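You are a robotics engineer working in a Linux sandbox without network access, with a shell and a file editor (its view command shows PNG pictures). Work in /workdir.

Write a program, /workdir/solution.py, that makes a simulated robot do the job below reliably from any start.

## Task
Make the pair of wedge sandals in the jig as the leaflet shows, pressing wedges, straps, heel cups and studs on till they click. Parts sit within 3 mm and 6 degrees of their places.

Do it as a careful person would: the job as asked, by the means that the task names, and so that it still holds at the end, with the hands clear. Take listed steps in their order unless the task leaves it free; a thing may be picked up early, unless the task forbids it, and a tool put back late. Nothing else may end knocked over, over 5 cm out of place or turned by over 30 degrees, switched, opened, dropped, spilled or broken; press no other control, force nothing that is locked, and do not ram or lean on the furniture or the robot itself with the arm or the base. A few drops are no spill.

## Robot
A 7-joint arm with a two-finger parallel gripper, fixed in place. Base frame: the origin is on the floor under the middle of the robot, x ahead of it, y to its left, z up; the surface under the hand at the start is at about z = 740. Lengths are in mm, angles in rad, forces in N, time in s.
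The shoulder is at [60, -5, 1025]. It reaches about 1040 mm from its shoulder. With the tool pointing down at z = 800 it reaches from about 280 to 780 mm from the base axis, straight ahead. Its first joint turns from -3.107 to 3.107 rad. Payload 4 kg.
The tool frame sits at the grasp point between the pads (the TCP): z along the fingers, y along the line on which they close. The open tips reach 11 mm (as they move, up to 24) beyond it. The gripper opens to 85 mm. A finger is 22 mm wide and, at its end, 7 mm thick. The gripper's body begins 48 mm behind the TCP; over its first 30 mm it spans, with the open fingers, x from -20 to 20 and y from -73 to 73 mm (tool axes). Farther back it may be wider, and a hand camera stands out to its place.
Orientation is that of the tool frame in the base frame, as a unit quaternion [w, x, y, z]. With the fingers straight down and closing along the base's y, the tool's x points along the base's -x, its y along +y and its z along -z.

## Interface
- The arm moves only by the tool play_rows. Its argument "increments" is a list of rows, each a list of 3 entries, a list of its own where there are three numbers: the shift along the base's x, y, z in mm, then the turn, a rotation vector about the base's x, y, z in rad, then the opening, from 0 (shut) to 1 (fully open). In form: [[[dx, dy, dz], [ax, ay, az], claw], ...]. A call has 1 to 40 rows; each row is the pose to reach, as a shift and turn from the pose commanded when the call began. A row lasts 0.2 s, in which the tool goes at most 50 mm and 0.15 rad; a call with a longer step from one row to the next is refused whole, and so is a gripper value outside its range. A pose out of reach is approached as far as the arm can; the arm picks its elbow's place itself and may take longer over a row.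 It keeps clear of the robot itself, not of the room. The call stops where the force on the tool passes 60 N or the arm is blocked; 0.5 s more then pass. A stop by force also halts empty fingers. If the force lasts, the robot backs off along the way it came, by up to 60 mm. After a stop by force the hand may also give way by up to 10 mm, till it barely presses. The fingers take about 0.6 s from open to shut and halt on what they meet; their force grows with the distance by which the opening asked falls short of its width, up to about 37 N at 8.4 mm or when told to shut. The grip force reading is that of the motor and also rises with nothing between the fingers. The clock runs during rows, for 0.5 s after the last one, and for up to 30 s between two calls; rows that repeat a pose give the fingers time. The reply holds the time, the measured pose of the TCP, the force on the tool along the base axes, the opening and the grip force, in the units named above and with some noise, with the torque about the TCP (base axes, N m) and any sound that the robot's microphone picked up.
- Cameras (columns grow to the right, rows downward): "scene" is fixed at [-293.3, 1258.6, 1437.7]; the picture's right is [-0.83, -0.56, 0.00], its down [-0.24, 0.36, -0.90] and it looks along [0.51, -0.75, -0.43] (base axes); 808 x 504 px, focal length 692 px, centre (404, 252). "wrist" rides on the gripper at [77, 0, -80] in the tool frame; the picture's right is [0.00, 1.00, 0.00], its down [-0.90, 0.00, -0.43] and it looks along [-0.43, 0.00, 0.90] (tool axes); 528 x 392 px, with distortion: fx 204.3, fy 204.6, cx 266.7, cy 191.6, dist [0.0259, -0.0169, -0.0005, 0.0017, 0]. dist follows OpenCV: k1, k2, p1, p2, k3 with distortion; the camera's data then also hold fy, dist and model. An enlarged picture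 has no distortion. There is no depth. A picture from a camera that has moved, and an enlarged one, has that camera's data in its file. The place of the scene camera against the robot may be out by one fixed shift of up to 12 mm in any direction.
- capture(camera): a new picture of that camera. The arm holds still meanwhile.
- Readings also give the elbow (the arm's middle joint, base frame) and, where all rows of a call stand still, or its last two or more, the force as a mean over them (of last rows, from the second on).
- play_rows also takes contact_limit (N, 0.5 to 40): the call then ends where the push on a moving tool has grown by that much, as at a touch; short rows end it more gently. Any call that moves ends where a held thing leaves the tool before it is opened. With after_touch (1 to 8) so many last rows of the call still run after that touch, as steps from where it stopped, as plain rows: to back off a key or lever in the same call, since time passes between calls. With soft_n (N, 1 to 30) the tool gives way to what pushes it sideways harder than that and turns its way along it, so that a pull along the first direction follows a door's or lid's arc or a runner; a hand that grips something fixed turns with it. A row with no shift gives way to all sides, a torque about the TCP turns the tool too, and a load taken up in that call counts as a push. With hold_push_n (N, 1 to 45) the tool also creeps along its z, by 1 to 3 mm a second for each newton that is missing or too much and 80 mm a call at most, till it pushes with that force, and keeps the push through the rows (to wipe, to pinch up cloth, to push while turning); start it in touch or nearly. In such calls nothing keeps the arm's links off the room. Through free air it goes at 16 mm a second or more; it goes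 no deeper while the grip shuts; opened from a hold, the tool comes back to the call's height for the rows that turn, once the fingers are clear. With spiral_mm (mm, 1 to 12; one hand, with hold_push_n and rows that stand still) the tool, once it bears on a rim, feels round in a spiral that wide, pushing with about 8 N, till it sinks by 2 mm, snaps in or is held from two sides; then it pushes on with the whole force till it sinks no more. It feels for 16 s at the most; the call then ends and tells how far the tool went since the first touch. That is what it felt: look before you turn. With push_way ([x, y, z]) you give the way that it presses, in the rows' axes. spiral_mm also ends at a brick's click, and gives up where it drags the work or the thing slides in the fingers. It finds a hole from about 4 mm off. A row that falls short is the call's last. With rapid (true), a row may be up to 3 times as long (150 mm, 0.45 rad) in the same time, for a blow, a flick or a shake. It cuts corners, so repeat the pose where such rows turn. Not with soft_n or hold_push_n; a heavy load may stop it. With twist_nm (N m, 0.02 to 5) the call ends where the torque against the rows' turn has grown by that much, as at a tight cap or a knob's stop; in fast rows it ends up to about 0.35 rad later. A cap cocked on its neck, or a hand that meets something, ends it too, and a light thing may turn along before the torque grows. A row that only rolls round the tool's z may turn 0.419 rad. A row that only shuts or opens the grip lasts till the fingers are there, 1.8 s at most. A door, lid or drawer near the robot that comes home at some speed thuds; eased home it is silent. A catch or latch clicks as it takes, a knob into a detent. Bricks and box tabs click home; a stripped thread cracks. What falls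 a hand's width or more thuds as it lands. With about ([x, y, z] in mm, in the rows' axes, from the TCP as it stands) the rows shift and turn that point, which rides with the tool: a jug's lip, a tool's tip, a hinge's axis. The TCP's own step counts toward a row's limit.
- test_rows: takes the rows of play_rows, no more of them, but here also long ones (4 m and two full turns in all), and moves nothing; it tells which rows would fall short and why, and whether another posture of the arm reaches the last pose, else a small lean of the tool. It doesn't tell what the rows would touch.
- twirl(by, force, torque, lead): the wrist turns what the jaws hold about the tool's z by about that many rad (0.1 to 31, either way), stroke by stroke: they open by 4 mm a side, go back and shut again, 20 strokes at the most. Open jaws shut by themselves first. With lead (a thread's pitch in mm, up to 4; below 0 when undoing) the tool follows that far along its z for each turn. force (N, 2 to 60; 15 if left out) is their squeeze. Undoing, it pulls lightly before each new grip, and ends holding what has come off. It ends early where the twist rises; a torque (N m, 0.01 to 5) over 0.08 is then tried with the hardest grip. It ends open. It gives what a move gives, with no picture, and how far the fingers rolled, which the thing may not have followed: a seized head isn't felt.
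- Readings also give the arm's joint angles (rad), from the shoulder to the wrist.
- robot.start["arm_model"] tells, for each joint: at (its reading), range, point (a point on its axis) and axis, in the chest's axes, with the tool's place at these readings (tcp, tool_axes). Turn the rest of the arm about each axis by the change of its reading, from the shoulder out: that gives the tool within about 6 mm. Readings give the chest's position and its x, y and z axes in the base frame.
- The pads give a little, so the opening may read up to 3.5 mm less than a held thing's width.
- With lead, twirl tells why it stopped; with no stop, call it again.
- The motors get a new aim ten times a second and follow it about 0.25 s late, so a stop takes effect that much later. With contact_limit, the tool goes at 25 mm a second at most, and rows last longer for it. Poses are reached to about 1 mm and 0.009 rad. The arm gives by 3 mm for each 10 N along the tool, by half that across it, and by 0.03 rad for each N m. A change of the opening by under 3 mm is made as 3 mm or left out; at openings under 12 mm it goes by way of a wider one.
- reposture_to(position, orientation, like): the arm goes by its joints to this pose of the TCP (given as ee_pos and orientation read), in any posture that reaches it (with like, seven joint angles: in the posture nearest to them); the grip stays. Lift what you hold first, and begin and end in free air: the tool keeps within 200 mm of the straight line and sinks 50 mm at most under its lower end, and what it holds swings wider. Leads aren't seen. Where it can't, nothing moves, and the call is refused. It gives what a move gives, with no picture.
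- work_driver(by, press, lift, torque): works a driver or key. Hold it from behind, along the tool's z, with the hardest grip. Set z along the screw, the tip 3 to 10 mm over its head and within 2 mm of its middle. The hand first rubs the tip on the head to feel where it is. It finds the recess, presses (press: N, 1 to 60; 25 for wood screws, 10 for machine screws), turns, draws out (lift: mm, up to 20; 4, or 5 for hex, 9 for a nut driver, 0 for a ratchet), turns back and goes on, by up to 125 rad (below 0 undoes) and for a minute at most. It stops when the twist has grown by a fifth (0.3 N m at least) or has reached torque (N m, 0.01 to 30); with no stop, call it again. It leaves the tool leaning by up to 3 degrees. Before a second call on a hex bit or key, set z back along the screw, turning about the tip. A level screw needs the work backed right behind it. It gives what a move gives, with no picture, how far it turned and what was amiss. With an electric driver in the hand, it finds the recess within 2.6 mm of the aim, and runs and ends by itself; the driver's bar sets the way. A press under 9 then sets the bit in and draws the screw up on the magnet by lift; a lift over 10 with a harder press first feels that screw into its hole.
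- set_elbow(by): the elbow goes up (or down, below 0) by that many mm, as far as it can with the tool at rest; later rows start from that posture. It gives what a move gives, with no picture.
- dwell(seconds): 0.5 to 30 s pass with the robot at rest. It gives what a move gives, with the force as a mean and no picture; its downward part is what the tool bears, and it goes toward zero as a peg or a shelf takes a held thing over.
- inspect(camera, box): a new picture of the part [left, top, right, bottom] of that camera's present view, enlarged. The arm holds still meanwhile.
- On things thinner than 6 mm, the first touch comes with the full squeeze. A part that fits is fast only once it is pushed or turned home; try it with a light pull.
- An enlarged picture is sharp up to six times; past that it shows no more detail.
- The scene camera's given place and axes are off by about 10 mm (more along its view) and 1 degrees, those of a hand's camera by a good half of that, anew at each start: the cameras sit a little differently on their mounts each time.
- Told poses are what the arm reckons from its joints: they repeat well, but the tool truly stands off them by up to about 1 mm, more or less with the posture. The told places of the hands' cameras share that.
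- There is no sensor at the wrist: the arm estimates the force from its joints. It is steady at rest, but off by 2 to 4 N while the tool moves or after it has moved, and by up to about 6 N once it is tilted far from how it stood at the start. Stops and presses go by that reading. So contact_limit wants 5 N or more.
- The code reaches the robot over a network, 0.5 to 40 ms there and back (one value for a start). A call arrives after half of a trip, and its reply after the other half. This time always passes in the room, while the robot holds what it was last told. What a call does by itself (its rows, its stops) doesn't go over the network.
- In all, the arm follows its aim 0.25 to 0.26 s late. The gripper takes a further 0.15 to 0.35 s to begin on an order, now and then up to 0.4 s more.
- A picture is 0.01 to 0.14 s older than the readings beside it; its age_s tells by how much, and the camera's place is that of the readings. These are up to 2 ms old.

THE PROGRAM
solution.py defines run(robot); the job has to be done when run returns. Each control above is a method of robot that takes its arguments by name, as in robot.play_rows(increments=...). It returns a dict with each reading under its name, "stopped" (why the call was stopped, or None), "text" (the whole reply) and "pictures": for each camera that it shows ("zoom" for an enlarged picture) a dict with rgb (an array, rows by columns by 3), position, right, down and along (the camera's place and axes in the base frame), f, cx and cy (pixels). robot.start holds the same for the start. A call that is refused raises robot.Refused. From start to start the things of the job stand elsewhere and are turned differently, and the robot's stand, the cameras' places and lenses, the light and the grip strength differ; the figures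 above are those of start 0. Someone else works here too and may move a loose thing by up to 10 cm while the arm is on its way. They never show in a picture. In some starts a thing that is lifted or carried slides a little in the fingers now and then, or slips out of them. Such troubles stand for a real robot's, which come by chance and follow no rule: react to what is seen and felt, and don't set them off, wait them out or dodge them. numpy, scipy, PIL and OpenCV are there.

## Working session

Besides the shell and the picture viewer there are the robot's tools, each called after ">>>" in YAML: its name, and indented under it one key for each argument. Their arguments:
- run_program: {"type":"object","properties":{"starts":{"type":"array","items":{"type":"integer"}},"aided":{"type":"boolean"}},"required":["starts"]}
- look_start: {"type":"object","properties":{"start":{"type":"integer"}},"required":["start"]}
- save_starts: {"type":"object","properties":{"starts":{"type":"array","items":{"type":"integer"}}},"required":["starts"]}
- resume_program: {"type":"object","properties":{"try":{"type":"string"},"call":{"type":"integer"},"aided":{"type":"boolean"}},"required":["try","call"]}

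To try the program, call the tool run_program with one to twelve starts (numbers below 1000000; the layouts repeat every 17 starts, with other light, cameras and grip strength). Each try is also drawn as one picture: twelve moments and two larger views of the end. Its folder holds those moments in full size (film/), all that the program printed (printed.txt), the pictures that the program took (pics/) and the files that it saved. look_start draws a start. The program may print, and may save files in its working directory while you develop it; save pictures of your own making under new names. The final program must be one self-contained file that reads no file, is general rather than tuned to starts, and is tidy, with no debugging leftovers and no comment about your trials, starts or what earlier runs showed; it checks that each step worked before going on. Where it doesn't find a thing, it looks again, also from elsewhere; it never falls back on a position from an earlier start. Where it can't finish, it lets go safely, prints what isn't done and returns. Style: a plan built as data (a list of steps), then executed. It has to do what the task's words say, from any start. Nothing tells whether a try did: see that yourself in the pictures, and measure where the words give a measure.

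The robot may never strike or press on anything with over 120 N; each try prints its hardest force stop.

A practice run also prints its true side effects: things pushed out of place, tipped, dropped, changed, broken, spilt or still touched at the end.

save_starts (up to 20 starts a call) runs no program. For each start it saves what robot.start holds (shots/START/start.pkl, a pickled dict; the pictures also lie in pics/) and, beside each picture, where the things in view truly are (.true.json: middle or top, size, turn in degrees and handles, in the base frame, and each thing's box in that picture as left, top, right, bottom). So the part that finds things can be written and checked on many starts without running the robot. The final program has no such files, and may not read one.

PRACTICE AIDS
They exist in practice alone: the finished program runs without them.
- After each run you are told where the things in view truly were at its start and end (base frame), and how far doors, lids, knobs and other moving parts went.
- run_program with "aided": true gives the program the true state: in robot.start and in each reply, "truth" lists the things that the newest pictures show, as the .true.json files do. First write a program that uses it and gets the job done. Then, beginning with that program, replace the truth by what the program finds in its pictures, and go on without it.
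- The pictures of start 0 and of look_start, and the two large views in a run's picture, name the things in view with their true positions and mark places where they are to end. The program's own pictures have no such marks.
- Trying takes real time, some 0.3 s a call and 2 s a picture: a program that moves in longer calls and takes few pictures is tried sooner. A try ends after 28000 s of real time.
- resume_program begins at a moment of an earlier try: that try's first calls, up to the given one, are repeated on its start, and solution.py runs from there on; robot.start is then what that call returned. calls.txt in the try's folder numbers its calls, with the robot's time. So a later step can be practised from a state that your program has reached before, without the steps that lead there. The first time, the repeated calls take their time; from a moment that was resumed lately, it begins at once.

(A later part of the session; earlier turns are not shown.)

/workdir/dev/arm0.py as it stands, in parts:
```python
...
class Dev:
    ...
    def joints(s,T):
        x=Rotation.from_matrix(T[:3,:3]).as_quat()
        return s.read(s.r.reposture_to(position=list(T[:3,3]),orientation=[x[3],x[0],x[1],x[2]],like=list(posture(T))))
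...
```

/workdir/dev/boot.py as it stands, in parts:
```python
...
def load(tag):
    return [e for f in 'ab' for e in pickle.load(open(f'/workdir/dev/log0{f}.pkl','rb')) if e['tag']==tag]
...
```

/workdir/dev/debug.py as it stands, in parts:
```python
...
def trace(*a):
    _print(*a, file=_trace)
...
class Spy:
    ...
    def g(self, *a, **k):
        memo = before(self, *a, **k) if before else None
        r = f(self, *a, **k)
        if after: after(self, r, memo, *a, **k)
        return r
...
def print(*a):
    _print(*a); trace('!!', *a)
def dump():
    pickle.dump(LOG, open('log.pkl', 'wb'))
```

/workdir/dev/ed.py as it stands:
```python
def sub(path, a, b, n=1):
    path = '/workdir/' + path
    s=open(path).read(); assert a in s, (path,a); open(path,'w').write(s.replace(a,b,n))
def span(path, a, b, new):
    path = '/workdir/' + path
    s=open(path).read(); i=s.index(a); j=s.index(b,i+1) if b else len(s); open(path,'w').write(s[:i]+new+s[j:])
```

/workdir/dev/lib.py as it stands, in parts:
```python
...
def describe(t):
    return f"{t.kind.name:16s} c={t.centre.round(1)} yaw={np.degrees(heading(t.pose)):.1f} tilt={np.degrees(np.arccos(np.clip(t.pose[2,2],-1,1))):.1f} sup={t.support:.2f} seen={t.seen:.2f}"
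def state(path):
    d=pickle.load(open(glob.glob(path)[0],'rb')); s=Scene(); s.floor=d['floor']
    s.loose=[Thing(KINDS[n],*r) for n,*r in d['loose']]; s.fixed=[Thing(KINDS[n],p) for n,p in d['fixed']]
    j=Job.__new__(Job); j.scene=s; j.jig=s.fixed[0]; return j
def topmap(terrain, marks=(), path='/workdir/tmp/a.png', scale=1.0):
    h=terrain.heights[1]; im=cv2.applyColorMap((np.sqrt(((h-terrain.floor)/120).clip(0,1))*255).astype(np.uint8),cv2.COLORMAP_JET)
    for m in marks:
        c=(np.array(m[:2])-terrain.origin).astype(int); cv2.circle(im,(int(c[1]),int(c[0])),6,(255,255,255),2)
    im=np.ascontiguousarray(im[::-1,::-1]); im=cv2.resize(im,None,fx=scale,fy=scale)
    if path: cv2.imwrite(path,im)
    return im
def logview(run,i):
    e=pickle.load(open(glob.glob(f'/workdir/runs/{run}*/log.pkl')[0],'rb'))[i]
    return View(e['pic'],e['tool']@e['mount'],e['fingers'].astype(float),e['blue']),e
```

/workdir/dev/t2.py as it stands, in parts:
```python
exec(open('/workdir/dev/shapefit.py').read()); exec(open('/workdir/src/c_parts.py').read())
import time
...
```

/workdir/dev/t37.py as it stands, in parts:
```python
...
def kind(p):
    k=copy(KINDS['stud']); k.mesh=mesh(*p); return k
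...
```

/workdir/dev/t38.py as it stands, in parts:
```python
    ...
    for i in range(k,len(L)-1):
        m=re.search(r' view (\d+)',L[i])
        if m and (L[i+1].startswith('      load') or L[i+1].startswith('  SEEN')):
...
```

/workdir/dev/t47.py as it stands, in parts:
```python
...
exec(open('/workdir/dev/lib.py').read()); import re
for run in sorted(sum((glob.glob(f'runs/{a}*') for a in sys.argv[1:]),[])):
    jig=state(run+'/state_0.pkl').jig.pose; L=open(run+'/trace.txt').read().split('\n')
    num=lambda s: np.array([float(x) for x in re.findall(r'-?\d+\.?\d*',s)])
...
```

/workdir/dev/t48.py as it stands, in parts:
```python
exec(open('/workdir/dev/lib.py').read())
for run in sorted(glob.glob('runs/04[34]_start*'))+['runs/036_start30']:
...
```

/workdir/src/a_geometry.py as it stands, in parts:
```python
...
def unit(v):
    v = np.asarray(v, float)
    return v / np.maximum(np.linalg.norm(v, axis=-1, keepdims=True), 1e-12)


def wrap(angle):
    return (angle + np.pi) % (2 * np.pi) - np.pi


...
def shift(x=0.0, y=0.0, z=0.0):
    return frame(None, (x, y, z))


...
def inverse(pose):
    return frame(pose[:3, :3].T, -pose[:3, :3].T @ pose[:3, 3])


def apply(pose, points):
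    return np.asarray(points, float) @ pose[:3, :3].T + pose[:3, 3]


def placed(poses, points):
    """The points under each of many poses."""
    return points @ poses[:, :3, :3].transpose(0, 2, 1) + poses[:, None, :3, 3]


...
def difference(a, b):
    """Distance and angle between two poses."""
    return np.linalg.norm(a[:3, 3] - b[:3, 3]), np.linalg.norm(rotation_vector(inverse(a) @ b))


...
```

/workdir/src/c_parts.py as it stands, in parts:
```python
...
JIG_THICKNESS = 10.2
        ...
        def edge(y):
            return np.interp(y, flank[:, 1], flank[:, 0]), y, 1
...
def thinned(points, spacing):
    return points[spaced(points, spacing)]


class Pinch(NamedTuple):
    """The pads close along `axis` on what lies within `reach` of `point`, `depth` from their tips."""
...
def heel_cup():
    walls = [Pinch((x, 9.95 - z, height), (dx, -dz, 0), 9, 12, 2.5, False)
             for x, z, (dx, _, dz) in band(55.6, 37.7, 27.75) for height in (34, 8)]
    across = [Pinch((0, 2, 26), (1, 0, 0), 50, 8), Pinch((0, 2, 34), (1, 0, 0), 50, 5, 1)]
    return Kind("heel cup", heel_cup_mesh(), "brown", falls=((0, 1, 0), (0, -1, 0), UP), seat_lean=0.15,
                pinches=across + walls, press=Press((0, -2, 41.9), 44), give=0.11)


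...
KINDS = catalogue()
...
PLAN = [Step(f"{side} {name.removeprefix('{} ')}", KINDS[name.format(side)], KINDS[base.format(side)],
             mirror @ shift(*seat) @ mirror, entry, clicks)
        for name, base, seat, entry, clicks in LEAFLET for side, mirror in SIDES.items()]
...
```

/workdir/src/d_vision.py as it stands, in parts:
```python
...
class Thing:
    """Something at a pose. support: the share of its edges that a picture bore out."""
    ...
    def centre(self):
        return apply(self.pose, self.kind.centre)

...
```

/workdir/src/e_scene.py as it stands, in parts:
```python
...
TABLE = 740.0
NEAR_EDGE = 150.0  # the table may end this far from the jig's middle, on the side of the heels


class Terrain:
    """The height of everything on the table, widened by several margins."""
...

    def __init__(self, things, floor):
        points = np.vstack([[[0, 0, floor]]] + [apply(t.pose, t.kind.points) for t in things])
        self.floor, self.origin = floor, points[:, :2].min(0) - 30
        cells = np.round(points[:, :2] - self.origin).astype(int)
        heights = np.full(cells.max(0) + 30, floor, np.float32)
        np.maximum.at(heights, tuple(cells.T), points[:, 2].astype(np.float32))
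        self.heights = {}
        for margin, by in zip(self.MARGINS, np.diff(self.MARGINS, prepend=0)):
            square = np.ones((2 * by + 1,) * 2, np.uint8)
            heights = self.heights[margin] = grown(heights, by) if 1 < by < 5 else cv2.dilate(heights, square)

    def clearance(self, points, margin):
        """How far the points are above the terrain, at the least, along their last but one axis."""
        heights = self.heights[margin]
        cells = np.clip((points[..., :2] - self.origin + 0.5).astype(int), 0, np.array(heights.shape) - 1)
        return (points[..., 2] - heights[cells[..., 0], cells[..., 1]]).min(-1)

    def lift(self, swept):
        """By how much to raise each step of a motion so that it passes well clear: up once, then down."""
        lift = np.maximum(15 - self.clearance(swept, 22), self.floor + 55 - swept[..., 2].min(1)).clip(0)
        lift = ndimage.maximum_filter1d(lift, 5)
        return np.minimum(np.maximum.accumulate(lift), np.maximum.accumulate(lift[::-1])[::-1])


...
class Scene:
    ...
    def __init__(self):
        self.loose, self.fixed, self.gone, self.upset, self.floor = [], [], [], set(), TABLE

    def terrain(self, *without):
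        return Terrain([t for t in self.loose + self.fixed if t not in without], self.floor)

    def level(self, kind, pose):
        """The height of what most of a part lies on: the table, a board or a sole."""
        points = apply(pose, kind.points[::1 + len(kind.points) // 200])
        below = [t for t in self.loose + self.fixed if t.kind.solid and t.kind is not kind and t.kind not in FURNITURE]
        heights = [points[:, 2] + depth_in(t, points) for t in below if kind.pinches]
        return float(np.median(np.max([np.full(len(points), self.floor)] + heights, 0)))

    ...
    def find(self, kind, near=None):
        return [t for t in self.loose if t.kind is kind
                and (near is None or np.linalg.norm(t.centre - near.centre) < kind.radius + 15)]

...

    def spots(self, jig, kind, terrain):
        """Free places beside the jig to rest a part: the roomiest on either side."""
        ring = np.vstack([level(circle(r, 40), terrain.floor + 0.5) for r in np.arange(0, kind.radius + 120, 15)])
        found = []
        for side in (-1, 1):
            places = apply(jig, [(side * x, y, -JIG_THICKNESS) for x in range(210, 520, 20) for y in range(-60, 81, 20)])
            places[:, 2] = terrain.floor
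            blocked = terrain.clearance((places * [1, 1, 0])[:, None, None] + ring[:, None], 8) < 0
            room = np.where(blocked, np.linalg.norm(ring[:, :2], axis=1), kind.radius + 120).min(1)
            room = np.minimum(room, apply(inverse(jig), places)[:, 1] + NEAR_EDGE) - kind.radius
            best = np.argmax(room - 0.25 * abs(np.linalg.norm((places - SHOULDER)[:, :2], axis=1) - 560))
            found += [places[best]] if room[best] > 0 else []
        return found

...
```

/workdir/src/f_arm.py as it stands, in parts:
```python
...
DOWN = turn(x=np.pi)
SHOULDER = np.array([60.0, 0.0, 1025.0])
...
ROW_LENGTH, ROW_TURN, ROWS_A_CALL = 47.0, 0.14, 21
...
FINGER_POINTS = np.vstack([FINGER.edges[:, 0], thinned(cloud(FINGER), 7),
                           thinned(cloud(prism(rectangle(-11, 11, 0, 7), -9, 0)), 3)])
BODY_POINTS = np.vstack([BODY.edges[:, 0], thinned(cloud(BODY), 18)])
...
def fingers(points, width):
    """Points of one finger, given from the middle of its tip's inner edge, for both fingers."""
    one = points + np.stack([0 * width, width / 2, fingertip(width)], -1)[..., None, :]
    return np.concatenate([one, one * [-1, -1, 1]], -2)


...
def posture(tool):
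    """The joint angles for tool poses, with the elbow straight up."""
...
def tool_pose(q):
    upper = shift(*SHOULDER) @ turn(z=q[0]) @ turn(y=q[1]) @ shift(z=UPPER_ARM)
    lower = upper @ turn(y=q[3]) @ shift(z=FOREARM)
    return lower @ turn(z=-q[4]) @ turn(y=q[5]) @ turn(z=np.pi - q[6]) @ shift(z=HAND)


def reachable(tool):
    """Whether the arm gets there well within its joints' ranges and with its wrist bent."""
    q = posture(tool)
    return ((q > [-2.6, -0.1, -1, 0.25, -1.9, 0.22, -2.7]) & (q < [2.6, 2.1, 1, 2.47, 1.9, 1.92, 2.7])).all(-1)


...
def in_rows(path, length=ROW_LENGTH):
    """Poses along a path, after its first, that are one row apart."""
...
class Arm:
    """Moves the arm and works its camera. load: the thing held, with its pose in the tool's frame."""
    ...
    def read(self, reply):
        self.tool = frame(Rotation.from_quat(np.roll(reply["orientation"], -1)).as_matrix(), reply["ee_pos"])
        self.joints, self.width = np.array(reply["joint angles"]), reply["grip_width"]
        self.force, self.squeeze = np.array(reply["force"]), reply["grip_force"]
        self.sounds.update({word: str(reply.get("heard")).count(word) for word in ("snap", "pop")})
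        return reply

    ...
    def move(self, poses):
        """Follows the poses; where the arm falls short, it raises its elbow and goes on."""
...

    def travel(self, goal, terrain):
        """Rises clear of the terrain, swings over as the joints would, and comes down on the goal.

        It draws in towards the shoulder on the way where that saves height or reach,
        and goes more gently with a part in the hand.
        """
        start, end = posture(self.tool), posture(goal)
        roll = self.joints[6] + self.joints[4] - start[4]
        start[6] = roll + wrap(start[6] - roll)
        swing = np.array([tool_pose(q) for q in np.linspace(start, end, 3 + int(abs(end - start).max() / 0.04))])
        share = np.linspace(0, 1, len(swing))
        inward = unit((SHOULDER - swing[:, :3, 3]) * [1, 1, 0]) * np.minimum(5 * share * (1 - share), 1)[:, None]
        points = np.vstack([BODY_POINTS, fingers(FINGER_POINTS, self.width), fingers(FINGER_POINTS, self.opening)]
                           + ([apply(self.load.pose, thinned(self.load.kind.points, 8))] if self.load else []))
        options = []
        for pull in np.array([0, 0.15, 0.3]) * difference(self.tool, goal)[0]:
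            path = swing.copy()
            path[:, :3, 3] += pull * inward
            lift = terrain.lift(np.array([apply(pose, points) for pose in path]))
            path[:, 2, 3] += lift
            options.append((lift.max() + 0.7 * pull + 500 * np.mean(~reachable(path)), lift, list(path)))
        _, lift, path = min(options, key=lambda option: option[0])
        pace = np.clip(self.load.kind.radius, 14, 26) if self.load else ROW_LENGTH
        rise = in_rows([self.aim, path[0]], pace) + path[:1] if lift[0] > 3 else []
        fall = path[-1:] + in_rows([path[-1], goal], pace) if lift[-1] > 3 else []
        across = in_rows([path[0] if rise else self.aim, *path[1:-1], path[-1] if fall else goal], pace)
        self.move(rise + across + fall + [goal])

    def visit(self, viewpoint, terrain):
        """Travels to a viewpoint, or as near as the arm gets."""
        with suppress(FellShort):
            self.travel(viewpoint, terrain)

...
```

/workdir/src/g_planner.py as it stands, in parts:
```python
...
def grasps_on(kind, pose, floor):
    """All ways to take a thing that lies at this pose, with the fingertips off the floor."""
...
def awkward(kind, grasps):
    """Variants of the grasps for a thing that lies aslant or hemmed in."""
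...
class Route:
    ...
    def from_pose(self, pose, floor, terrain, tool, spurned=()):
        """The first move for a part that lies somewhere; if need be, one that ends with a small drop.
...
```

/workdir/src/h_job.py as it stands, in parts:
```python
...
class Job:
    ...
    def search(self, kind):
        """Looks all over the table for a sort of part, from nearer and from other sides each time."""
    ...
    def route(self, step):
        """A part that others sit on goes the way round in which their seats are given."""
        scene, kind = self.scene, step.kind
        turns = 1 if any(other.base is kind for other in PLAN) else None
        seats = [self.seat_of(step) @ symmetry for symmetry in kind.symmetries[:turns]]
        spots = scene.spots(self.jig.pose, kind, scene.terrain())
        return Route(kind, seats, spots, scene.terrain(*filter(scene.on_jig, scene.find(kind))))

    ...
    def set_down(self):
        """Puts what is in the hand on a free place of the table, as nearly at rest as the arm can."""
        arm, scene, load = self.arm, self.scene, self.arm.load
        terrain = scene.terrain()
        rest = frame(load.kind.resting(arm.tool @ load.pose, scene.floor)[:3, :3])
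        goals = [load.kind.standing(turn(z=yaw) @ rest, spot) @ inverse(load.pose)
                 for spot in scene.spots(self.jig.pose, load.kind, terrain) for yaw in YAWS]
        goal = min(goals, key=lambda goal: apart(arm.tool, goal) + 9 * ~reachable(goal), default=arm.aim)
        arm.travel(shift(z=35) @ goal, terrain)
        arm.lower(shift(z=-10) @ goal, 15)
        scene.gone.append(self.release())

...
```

```bash
cd /workdir; cp -r src bak/src_044; cat > tmp/e.py <<'EOF'
exec(open('/workdir/dev/ed.py').read())
sub('src/e_scene.py','''NEAR_EDGE = 150.0  # the table may end this far from the jig's middle, on the side of the heels
''','''TABLE_SIDE, TABLE_FRONT = 630.0, 150.0  # the table may end this far from the jig's middle
''')
sub('src/e_scene.py','''    def __init__(self, things, floor):
        points''','''    def __init__(self, things, floor, jig=np.eye(4)):
        points''')
sub('src/e_scene.py','''        self.floor, self.origin = floor, points[:, :2].min(0) - 30
''','''        self.floor, self.jig, self.origin = floor, jig, points[:, :2].min(0) - 30
''')
sub('src/e_scene.py','''    def lift(self, swept):''','''    def inland(self, points):
        """How far each point is from the table's edge."""
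        x, y, _ = apply(inverse(self.jig), points).T
        return np.minimum(TABLE_SIDE - abs(x), TABLE_FRONT + y)

    def lift(self, swept):''')
sub('src/e_scene.py','''        return Terrain([t for t in self.loose + self.fixed if t not in without], self.floor)
''','''        things = [t for t in self.loose + self.fixed if t not in without]
        return Terrain(things, self.floor, *[jig.pose for jig in self.fixed[:1]])
''')
sub('src/e_scene.py','''    def spots(self, jig, kind, terrain):''','''    def spots(self, kind, terrain):''')
sub('src/e_scene.py','''            places = apply(jig, [(side * x, y, -JIG_THICKNESS) for x in range(210, 520, 20) for y in range(-60, 81, 20)])
''','''            places = apply(terrain.jig, [(side * x, y, 0) for x in range(210, 520, 20) for y in range(-60, 81, 20)])
''')
sub('src/e_scene.py','''np.minimum(room, apply(inverse(jig), places)[:, 1] + NEAR_EDGE)''','''np.minimum(room, terrain.inland(places))''')
sub('src/h_job.py','scene.spots(self.jig.pose, kind,','scene.spots(kind,')
sub('src/h_job.py','scene.spots(self.jig.pose, load.kind,','scene.spots(load.kind,')
span('src/f_arm.py','    def travel(self, goal, terrain):','    def visit(','''    def course(self, goal, terrain):
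        """The best way over the terrain to above the goal, and by how much it is raised at each step.

        It swings as the joints would, but draws in towards the shoulder where that saves height
        or reach, and straightens where that keeps a part in the hand away from the table's edge.
        """
        start, end = posture(self.tool), posture(goal)
        roll = self.joints[6] + self.joints[4] - start[4]
        start[6] = roll + wrap(start[6] - roll)
        swing = np.array([tool_pose(q) for q in np.linspace(start, end, 3 + int(abs(end - start).max() / 0.04))])
        places, share = swing[:, :3, 3], np.linspace(0, 1, len(swing))[:, None]
        inward = unit((SHOULDER - places) * [1, 1, 0]) * np.minimum(5 * share * (1 - share), 1)
        chord = places[0] + share * (places[-1] - places[0])
        points = [BODY_POINTS, fingers(FINGER_POINTS, self.width), fingers(FINGER_POINTS, self.opening)]
        if self.load:
            points.append(apply(self.load.pose, thinned(self.load.kind.points, 8)))
        options = []
        for pull in np.array([0, 0.15, 0.3]) * difference(self.tool, goal)[0]:
            for straightness in (0, 0.5, 1, 1.4) if self.load else (0,):
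                path = swing.copy()
                path[:, :3, 3] += pull * inward + straightness * (chord - places) * [1, 1, 0]
                lift = terrain.lift(placed(path, np.vstack(points)))
                path[:, 2, 3] += lift
                brink = np.mean((200 - terrain.inland(path[:, :3, 3])).clip(0) ** 2) / 100 if self.load else 0
                price = lift.max() + 0.7 * pull + 5 * straightness + brink + 500 * np.mean(~reachable(path))
                options.append((price, list(path), lift))
        return min(options, key=lambda option: option[0])[1:]

    def travel(self, goal, terrain):
        """Rises clear of the terrain, crosses it and comes down on the goal; gently with a part in the hand."""
        path, lift = self.course(goal, terrain)
        pace = np.clip(self.load.kind.radius, 14, 26) if self.load else ROW_LENGTH
        rise = in_rows([self.aim, path[0]], pace) + path[:1] if lift[0] > 3 else []
        fall = path[-1:] + in_rows([path[-1], goal], pace) if lift[-1] > 3 else []
        across = in_rows([path[0] if rise else self.aim, *path[1:-1], path[-1] if fall else goal], pace)
        self.move(rise + across + fall + [goal])

''')
EOF
python3 tmp/e.py; grep -n "spots(" src/*.py dev/*.py | head -20
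cat > dev/t50.py <<'EOF'
# loaded travel paths: before / after
exec(open('/workdir/dev/lib.py').read()); import re
for run in sorted(sum((glob.glob(f'runs/{a}*') for a in sys.argv[1:]),[])):
    LOG=pickle.load(open(run+'/log.pkl','rb')); L=open(run+'/trace.txt').read().split('\n'); step=0; last=None; picked=False
    for i,l in enumerate(L):
        if l.startswith('STEP'): step=int(l.split()[1]); j=state(run+f'/state_{step}.pkl'); terr=None
        if 'PICK' in l: picked=True
        m=re.search(r'view (\d+)',l)
        if m:
            e=LOG[int(m[1])]
            if picked and L[i+1].strip().startswith('load') and last is not None:
                picked=False; K=PLAN[step].kind; f=e['fits'][-1]
                terr=terr or j.scene.terrain(*j.scene.find(K))
                a=Arm.__new__(Arm); a.tool=last['tool']; a.joints=last['q']; a.width=e['width']; a.opening=e['width']; 
                a.load=None; p0,l0=a.course(e['tool'],terr)
                a.load=Thing(K,inverse(e['tool'])@f[1]); p1,l1=a.course(e['tool'],terr)
                d0,d1=[terr.inland(np.array(p)[:,:3,3]) for p in (p0,p1)]
                if d0.min()<110 or d1.min()<110: print(run[5:],step,K.name,'ends',d0[[0,-1]].round(),'min',d0.min().round(),'->',d1.min().round(),'unreach',(~reachable(np.array(p0))).sum(),(~reachable(np.array(p1))).sum(),'of',len(p0),'lift',l0.max().round(),l1.max().round(),'hmax',(np.array(p1)[:,2,3].max()-740).round(), 'dq',abs(np.diff(posture(np.array(p1)),axis=0)).max().round(2))
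            last=e
EOF
python3 dev/t50.py 042_start2[015]
```

```text
src/e_scene.py:87:    def spots(self, kind, terrain):
src/h_job.py:176:        spots = scene.spots(kind, scene.terrain())
src/h_job.py:405:                 for spot in scene.spots(load.kind, terrain) for yaw in YAWS]
dev/t9.py:15:            ter=sc.terrain(th); r=Route(st.kind,seat,sc.spots(J,st.kind,ter),ter); price,g,goal,done=r.first_move(th.pose,DOWN)
042_start20 0 left outsole ends [ 95. 130.] min 95.0 -> 95.0 unreach 0 0 of 10 lift 23.0 24.0 hmax 81.0 dq 0.03
042_start20 1 right outsole ends [ 85. 129.] min 85.0 -> 85.0 unreach 0 0 of 17 lift 23.0 24.0 hmax 81.0 dq 0.04
042_start20 5 right wedge ends [ 86. 128.] min 86.0 -> 86.0 unreach 0 0 of 28 lift 9.0 12.0 hmax 79.0 dq 0.04
042_start20 6 left toe strap ends [192.  80.] min 80.0 -> 80.0 unreach 0 0 of 52 lift 68.0 82.0 hmax 97.0 dq 0.04
042_start20 6 left toe strap ends [96. 97.] min 4.0 -> 96.0 unreach 0 0 of 46 lift 110.0 126.0 hmax 108.0 dq 0.06
042_start20 6 left toe strap ends [ 91. 212.] min 91.0 -> 91.0 unreach 0 0 of 42 lift 0.0 14.0 hmax 122.0 dq 0.04
042_start20 7 right toe strap ends [347.  84.] min 78.0 -> 84.0 unreach 0 0 of 48 lift 101.0 106.0 hmax 95.0 dq 0.07
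042_start20 7 right toe strap ends [ 90. 212.] min 90.0 -> 90.0 unreach 0 0 of 30 lift 0.0 13.0 hmax 122.0 dq 0.04
042_start20 8 narrow strap ends [333.  95.] min 91.0 -> 95.0 unreach 0 0 of 43 lift 93.0 103.0 hmax 103.0 dq 0.05
042_start20 8 narrow strap ends [ 91. 163.] min 91.0 -> 91.0 unreach 0 0 of 43 lift 10.0 9.0 hmax 112.0 dq 0.04
042_start20 9 narrow strap ends [175.  86.] min 86.0 -> 86.0 unreach 0 0 of 38 lift 38.0 38.0 hmax 84.0 dq 0.04
042_start20 9 narrow strap ends [91. 84.] min -7.0 -> 84.0 unreach 0 0 of 46 lift 98.0 109.0 hmax 106.0 dq 0.06
042_start20 9 narrow strap ends [ 89. 161.] min 89.0 -> 89.0 unreach 0 0 of 36 lift 34.0 52.0 hmax 152.0 dq 0.05
042_start20 10 instep strap ends [425. 103.] min 103.0 -> 103.0 unreach 0 0 of 94 lift 37.0 44.0 hmax 101.0 dq 0.05
042_start20 10 instep strap ends [ 90. 115.] min 90.0 -> 90.0 unreach 0 0 of 26 lift 1.0 6.0 hmax 133.0 dq 0.04
042_start20 11 instep strap ends [429.  89.] min 89.0 -> 89.0 unreach 0 0 of 38 lift 31.0 38.0 hmax 85.0 dq 0.04
042_start20 11 instep strap ends [97. 76.] min 55.0 -> 76.0 unreach 0 0 of 52 lift 97.0 118.0 hmax 117.0 dq 0.06
042_start20 11 instep strap ends [ 88. 114.] min 88.0 -> 88.0 unreach 0 0 of 20 lift 26.0 60.0 hmax 186.0 dq 0.11
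042_start20 12 heel cup ends [338.  65.] min 65.0 -> 65.0 unreach 0 0 of 25 lift 38.0 60.0 hmax 171.0 dq 0.04
042_start20 13 heel cup ends [391.  96.] min 96.0 -> 96.0 unreach 0 0 of 25 lift 23.0 39.0 hmax 96.0 dq 0.04
042_start20 13 heel cup ends [101.  64.] min 64.0 -> 64.0 unreach 0 0 of 24 lift 46.0 63.0 hmax 171.0 dq 0.06
042_start20 15 large flower ends [305. 110.] min 110.0 -> 110.0 unreach 0 0 of 31 lift 37.0 38.0 hmax 82.0 dq 0.04
042_start21 1 right outsole ends [109. 130.] min 109.0 -> 109.0 unreach 0 0 of 12 lift 22.0 26.0 hmax 83.0 dq 0.03
042_start21 5 right wedge ends [106. 131.] min 106.0 -> 106.0 unreach 0 0 of 22 lift 8.0 11.0 hmax 79.0 dq 0.04
042_start21 6 left toe strap ends [150.  84.] min 71.0 -> 84.0 unreach 0 0 of 38 lift 105.0 108.0 hmax 99.0 dq 0.05
042_start21 6 left toe strap ends [ 89. 213.] min 89.0 -> 89.0 unreach 0 0 of 40 lift 0.0 13.0 hmax 122.0 dq 0.04
042_start21 7 right toe strap ends [293.  63.] min 63.0 -> 63.0 unreach 0 0 of 22 lift 35.0 37.0 hmax 87.0 dq 0.04
042_start21 7 right toe strap ends [90. 82.] min -47.0 -> 82.0 unreach 0 0 of 51 lift 102.0 104.0 hmax 98.0 dq 0.07
042_start21 7 right toe strap ends [ 90. 213.] min 90.0 -> 90.0 unreach 0 0 of 33 lift 0.0 12.0 hmax 122.0 dq 0.04
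042_start21 8 narrow strap ends [102.  91.] min 22.0 -> 91.0 unreach 0 0 of 66 lift 130.0 145.0 hmax 102.0 dq 0.05
042_start21 8 narrow strap ends [ 90. 163.] min 90.0 -> 90.0 unreach 0 0 of 71 lift 33.0 51.0 hmax 152.0 dq 0.06
042_start21 9 narrow strap ends [316.  94.] min 94.0 -> 94.0 unreach 0 0 of 14 lift 33.0 37.0 hmax 80.0 dq 0.03
042_start21 9 narrow strap ends [88. 90.] min -71.0 -> 88.0 unreach 0 0 of 59 lift 109.0 120.0 hmax 105.0 dq 0.05
042_start21 9 narrow strap ends [ 90. 163.] min 90.0 -> 90.0 unreach 0 0 of 66 lift 33.0 50.0 hmax 151.0 dq 0.04
042_start21 10 instep strap ends [164.  91.] min 91.0 -> 91.0 unreach 0 0 of 32 lift 34.0 37.0 hmax 87.0 dq 0.1
042_start21 10 instep strap ends [94. 77.] min -4.0 -> 73.0 unreach 0 0 of 61 lift 100.0 124.0 hmax 118.0 dq 0.08
042_start21 10 instep strap ends [ 89. 115.] min 89.0 -> 89.0 unreach 0 0 of 33 lift 9.0 41.0 hmax 168.0 dq 0.05
042_start21 11 instep strap ends [437.  92.] min 92.0 -> 92.0 unreach 0 0 of 23 lift 32.0 37.0 hmax 84.0 dq 0.04
042_start21 11 instep strap ends [87. 91.] min -81.0 -> 87.0 unreach 0 0 of 61 lift 93.0 113.0 hmax 119.0 dq 0.06
042_start21 11 instep strap ends [ 31. 116.] min 31.0 -> 31.0 unreach 0 0 of 77 lift 8.0 37.0 hmax 148.0 dq 0.04
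042_start21 11 instep strap ends [101. 116.] min 101.0 -> 101.0 unreach 0 0 of 27 lift 19.0 50.0 hmax 182.0 dq 0.05
042_start21 12 heel cup ends [366.  65.] min 65.0 -> 65.0 unreach 0 0 of 28 lift 34.0 53.0 hmax 169.0 dq 0.04
042_start21 13 heel cup ends [426.  66.] min 66.0 -> 66.0 unreach 0 0 of 43 lift 29.0 47.0 hmax 168.0 dq 0.04
042_start25 1 right outsole ends [ 96. 131.] min 96.0 -> 96.0 unreach 0 0 of 13 lift 23.0 34.0 hmax 91.0 dq 0.04
042_start25 2 left midsole ends [106. 130.] min 106.0 -> 106.0 unreach 0 0 of 16 lift 36.0 38.0 hmax 85.0 dq 0.04
042_start25 6 left toe strap ends [342.  83.] min 83.0 -> 83.0 unreach 0 0 of 32 lift 36.0 39.0 hmax 92.0 dq 0.04
042_start25 6 left toe strap ends [103. 103.] min 37.0 -> 103.0 unreach 0 0 of 38 lift 97.0 98.0 hmax 98.0 dq 0.06
042_start25 6 left toe strap ends [110. 212.] min 110.0 -> 110.0 unreach 0 0 of 41 lift 0.0 13.0 hmax 122.0 dq 0.04
042_start25 7 right toe strap ends [342. 104.] min 104.0 -> 104.0 unreach 0 0 of 31 lift 31.0 38.0 hmax 91.0 dq 0.04
042_start25 7 right toe strap ends [122.  70.] min 70.0 -> 70.0 unreach 0 0 of 28 lift 34.0 38.0 hmax 89.0 dq 0.04
042_start25 7 right toe strap ends [77. 78.] min 2.0 -> 40.0 unreach 0 0 of 44 lift 110.0 128.0 hmax 106.0 dq 0.05
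042_start25 7 right toe strap ends [ 90. 212.] min 90.0 -> 90.0 unreach 0 0 of 45 lift 21.0 57.0 hmax 176.0 dq 0.07
042_start25 8 narrow strap ends [119. 130.] min -38.0 -> 119.0 unreach 0 0 of 64 lift 113.0 125.0 hmax 103.0 dq 0.07
042_start25 9 narrow strap ends [422. 100.] min 100.0 -> 100.0 unreach 0 0 of 31 lift 37.0 38.0 hmax 79.0 dq 0.04
042_start25 9 narrow strap ends [112.  98.] min 73.0 -> 91.0 unreach 0 0 of 52 lift 110.0 121.0 hmax 105.0 dq 0.05
042_start25 9 narrow strap ends [109. 162.] min 109.0 -> 109.0 unreach 0 0 of 22 lift 34.0 52.0 hmax 153.0 dq 0.07
042_start25 10 instep strap ends [106. 119.] min 53.0 -> 106.0 unreach 0 0 of 54 lift 88.0 109.0 hmax 117.0 dq 0.07
042_start25 11 instep strap ends [113.  97.] min 14.0 -> 93.0 unreach 0 0 of 62 lift 100.0 122.0 hmax 116.0 dq 0.08
042_start25 11 instep strap ends [108. 115.] min 108.0 -> 108.0 unreach 0 0 of 22 lift 22.0 56.0 hmax 186.0 dq 0.07
042_start25 12 heel cup ends [344.  65.] min 65.0 -> 65.0 unreach 0 0 of 24 lift 37.0 57.0 hmax 170.0 dq 0.04
042_start25 13 heel cup ends [415.  64.] min 64.0 -> 64.0 unreach 0 0 of 36 lift 30.0 49.0 hmax 169.0 dq 0.05
```

```bash
cd /workdir; cat > dev/t51.py <<'EOF'
exec(open('/workdir/dev/lib.py').read()); import re
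_inl=Terrain.inland
for run in sorted(sum((glob.glob(f'runs/{a}*') for a in sys.argv[1:]),[])):
    for step in (6,8,10):
        j=state(run+f'/state_{step}.pkl'); out=[]
        for w in (1,0.7):
            Terrain.inland=lambda self,p: w*_inl(self,p)
            r=j.route(PLAN[step]); sc=j.scene
            best=min(r.from_pose(t.pose,sc.level(t.kind,t.pose),sc.terrain(t),DOWN).price for t in sc.find(r.kind))
            out.append(f"{[apply(inverse(j.jig.pose),s)[:2].round().tolist() for s in r.spots]} {best:.1f}")
        print(run[5:],step,' | '.join(out),flush=True)
EOF
(timeout 550 python3 dev/t51.py 042_start1 042_start20 042_start21 042_start25 > tmp/o1.txt &  timeout 550 python3 dev/t51.py 042_start2[6-9] > tmp/o2.txt; wait); cat tmp/o1.txt tmp/o2.txt
```

```text
042_start18 6 [[-290.0, -0.0], [490.0, -0.0]] 29.9 | [[-270.0, 20.0], [450.0, 20.0]] 29.9
042_start18 8 [[-290.0, -0.0], [490.0, -0.0]] 15.6 | [[-270.0, 20.0], [450.0, 20.0]] 15.6
042_start18 10 [[-290.0, -0.0], [490.0, -0.0]] 14.7 | [[-270.0, 20.0], [450.0, 20.0]] 14.6
042_start20 6 [[-270.0, -0.0], [490.0, -20.0]] 32.4 | [[-250.0, 20.0], [490.0, 20.0]] 32.4
042_start20 8 [[-270.0, -0.0], [490.0, -20.0]] 17.6 | [[-250.0, 20.0], [490.0, 20.0]] 17.6
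042_start20 10 [[-270.0, -0.0], [490.0, -0.0]] 19.0 | [[-250.0, 20.0], [470.0, 20.0]] 18.9
042_start21 6 [[-350.0, -0.0], [430.0, -0.0]] 35.7 | [[-350.0, -0.0], [430.0, 20.0]] 35.7
042_start21 8 [[-350.0, -0.0], [430.0, -0.0]] 14.4 | [[-350.0, -0.0], [430.0, 20.0]] 14.4
042_start21 10 [[-350.0, -0.0], [450.0, -0.0]] 21.0 | [[-350.0, -0.0], [430.0, 20.0]] 20.9
042_start25 6 [[-290.0, -0.0], [490.0, -0.0]] 29.7 | [[-270.0, 20.0], [450.0, 20.0]] 29.7
042_start25 8 [[-290.0, -0.0], [490.0, -0.0]] 19.6 | [[-270.0, 20.0], [450.0, 20.0]] 19.6
042_start25 10 [[-290.0, -0.0], [490.0, -0.0]] 21.2 | [[-270.0, 20.0], [450.0, 20.0]] 21.1
042_start26 6 [[-290.0, -0.0], [390.0, -0.0]] 31.5 | [[-270.0, 20.0], [390.0, 20.0]] 31.5
042_start26 8 [[-290.0, -0.0], [490.0, -0.0]] 19.8 | [[-270.0, 20.0], [450.0, 20.0]] 19.8
042_start26 10 [[-290.0, -0.0], [490.0, -0.0]] 20.6 | [[-270.0, 20.0], [450.0, 20.0]] 20.5
042_start27 6 [[-330.0, -0.0], [470.0, -0.0]] 30.0 | [[-330.0, 20.0], [450.0, 20.0]] 30.0
042_start27 8 [[-330.0, -0.0], [470.0, -0.0]] 15.6 | [[-330.0, 20.0], [450.0, 20.0]] 15.6
042_start27 10 [[-330.0, -0.0], [470.0, -0.0]] 20.7 | [[-330.0, 20.0], [450.0, 20.0]] 20.6
042_start28 6 [[-350.0, 0.0], [410.0, 0.0]] 30.3 | [[-330.0, 20.0], [410.0, 20.0]] 30.2
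042_start28 8 [[-350.0, 0.0], [450.0, 0.0]] 15.4 | [[-330.0, 20.0], [430.0, 20.0]] 15.4
042_start28 10 [[-350.0, 0.0], [450.0, 0.0]] 3.6 | [[-330.0, 20.0], [430.0, 20.0]] 3.6
042_start29 6 [[-370.0, -20.0], [390.0, 0.0]] 31.1 | [[-310.0, 20.0], [370.0, 20.0]] 31.1
042_start29 8 [[-370.0, -20.0], [390.0, 0.0]] 15.5 | [[-310.0, 20.0], [370.0, 20.0]] 15.5
042_start29 10 [[-370.0, -20.0], [390.0, 0.0]] 15.8 | [[-310.0, 20.0], [370.0, 20.0]] 15.8
```

```bash
cd /workdir; cat > tmp/e.py <<'EOF'
exec(open('/workdir/dev/ed.py').read())
sub('src/e_scene.py','np.minimum(room, terrain.inland(places))','np.minimum(room, 0.7 * terrain.inland(places))')
EOF
python3 tmp/e.py
cat > dev/why.py <<'EOF'
def why(j,t,gs=None):
    sc=j.scene; K=t.kind; terrain=sc.terrain(t); gs=gs or grasps_on(K,t.pose,sc.level(K,t.pose)); print(len(gs),'grasps, level',sc.level(K,t.pose))
    tools=np.array([t.pose@g.pose for g in gs]); op=fingers(FINGER_POINTS,np.array([g.opening for g in gs])); sh=fingers(FINGER_POINTS,np.array([g.width for g in gs]))
    me=Terrain([t],terrain.floor); starts=np.array([t.pose@g.start for g in gs])
    C=dict(selff=me.clearance(placed(starts,op),1)>0,selfb=me.clearance(placed(starts,BODY_POINTS),1)>4,lean=tools[:,2,2]<-.5,reach=reachable(tools)&reachable(shift(z=70)@tools),tips=terrain.clearance(placed(tools,np.hstack([op,sh])),1)>0,body=terrain.clearance(placed(tools,BODY_POINTS),8)>5)
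    for k,c in C.items(): print(k,c.sum(),'only blocker',(np.all([x for n,x in C.items() if n!=k],0)&~c).sum())
    ok=np.all(list(C.values()),0); print('all',ok.sum())
    return gs,C
EOF
cat > dev/t49.py <<'EOF'
exec(open('/workdir/dev/lib.py').read()); exec(open('/workdir/dev/why.py').read())
j=state('runs/044_start42/state_13.pkl'); sc=j.scene; K=KINDS['heel cup']; e=pickle.load(open('runs/044_start42/log.pkl','rb'))[199]
t=[Thing(K,p,s) for n,p,s in e['fits'] if n=='heel cup'][0]; sc.loose=[x for x in sc.loose if x.kind is not K]+[t]; print(describe(t),inverse(j.jig.pose)@t.pose); r=j.route(PLAN[13]); gs,C=why(j,t)
pickle.dump(t.pose,open('tmp/pose_044_start42.pkl','wb'))
why(j,t,awkward(K,gs))
im=topmap(sc.terrain(),path=None); o=sc.terrain().origin; h=im.shape; c=(t.centre[:2]-o).astype(int); r0,c0=h[0]-1-c[0],h[1]-1-c[1]
cv2.imwrite('tmp/a.png',cv2.resize(im[r0-110:r0+150,c0-130:c0+130],None,fx=3,fy=3,interpolation=cv2.INTER_NEAREST))
EOF
python3 dev/t49.py
```

```text
heel cup         c=[469.   95.9 769.8] yaw=-168.3 tilt=89.4 sup=0.87 seen=1.00 [[ 0.2   0.02 -0.98 24.76]
 [-0.98 -0.07 -0.2  14.73]
 [-0.07  1.    0.01 28.41]
 [ 0.    0.    0.    1.  ]]
264 grasps, level 750.0331981506725
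selff 142 only blocker 0
selfb 252 only blocker 0
lean 264 only blocker 0
reach 212 only blocker 0
tips 4 only blocker 6
body 7 only blocker 2
all 0
502 grasps, level 750.0331981506725
selff 292 only blocker 0
selfb 490 only blocker 0
lean 502 only blocker 0
reach 403 only blocker 0
tips 4 only blocker 7
body 9 only blocker 2
all 0
```

View /workdir/tmp/a.png

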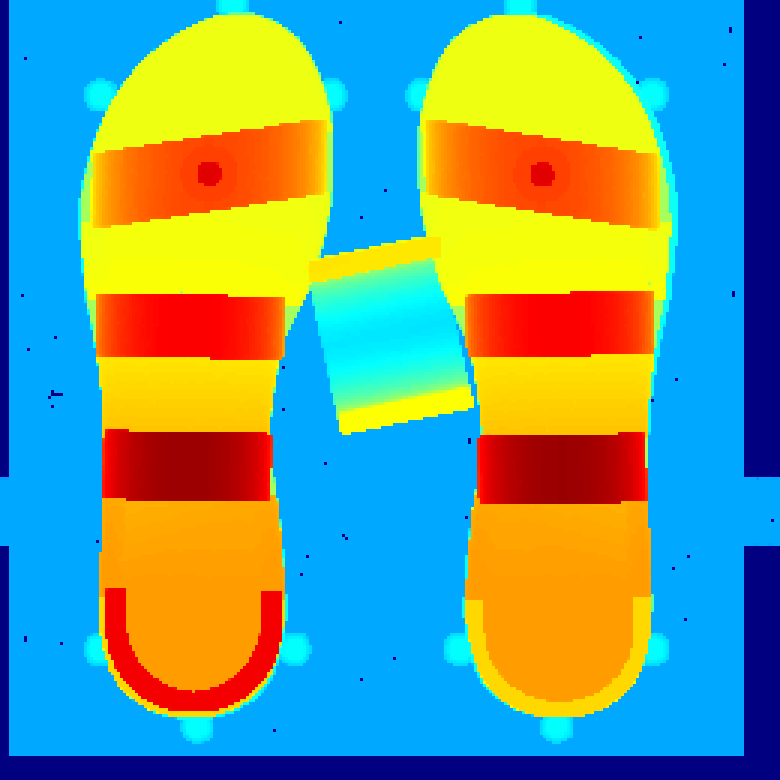

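```bash
cd /workdir; cat > tmp/e.py <<'EOF'
exec(open('/workdir/dev/ed.py').read())
sub('src/c_parts.py','''    across = [Pinch((0, 2, 26), (1, 0, 0), 50, 8), Pinch((0, 2, 34), (1, 0, 0), 50, 5, 1)]
''','''    ends = [Pinch((x, 6, 21), (1, 0, 0), reach, 4, 4, False) for x, reach in ((-26, 9), (0, 50), (26, 9))]
    across = [Pinch((0, 2, 26), (1, 0, 0), 50, 8), Pinch((0, 2, 34), (1, 0, 0), 50, 5, 1)]
''')
sub('src/c_parts.py','pinches=across + walls,','pinches=across + walls + ends,')
EOF
python3 tmp/e.py; cat >> dev/t49.py <<'EOF'
t0=time.time(); m=r.from_pose(t.pose,sc.level(K,t.pose),sc.terrain(t),DOWN); print(time.time()-t0,m.price,m.seats,m.grasp and (m.grasp.width,inverse(j.jig.pose)@t.pose@m.grasp.pose,m.goal))
EOF
python3 dev/t49.py | tail -12; cat dev/t21.py
```

```text
lean 590 only blocker 0
reach 475 only blocker 0
tips 16 only blocker 9
body 15 only blocker 8
all 4
4.2005345821380615 94.0427981475017 False (np.float64(3.853248848344303), array([[-0.96, -0.2 ,  0.21, -5.07],
       [-0.18,  0.98,  0.11, 33.  ],
       [-0.22,  0.07, -0.97, 56.37],
       [ 0.  ,  0.  ,  0.  ,  1.  ]]), array([[ -0.84,   0.45,  -0.29, 487.84],
       [ -0.52,  -0.83,   0.21, 358.22],
       [ -0.15,   0.33,   0.93, 749.63],
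       [  0.  ,   0.  ,   0.  ,   1.  ]]))
exec(open('/workdir/dev/lib.py').read())
j=state('runs/034_start16/state_6.pkl'); s=j.scene
s.loose=[t for t in s.loose]
for i in (6,8,10,12,18):
    j=state(f'runs/034_start16/state_{i}.pkl'); s=j.scene; step=PLAN[i]; k=step.kind
    for down in [*k.falls]+([UP] if k.tiny else []):
      for yaw,at in ((0,(430,-100)),(1.0,(620,-300)),(1.6,(400,450)),(4,(430,-100))):
        t0=time.time(); pose=k.standing(turn(z=yaw)@align(down,-UP),[*at,s.floor]); th=Thing(k,pose); s.loose.append(th); r=j.route(step); out=[]
        for hop in range(5):
            m=r.from_pose(pose,s.floor,s.terrain(th),shift(400,0,900)@DOWN)
            if not m.grasp: out.append('NONE'); break
            rest=k.resting(m.goal,s.floor); tip=np.degrees(difference(rest,m.goal)[1])
            low=apply(m.goal@m.grasp.pose,fingers(FINGER_POINTS,m.grasp.width))[:,2].min()-s.floor
            out.append(f"p{m.price:.0f} w{m.grasp.width:.0f} {np.degrees(np.arccos(-(pose@m.grasp.pose)[2,2].clip(-1,1))):.0f}>{np.degrees(np.arccos(-(m.goal@m.grasp.pose)[2,2].clip(-1,1))):.0f}"+(f" tip{tip:.0f}" if tip>1 else '')+(f" low{low:.0f}" if low<0 else ''))
            if m.seats: break
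            pose=rest
        s.loose.remove(th)
        print(k.name[:9],down,out,f'{time.time()-t0:.0f}s')
```

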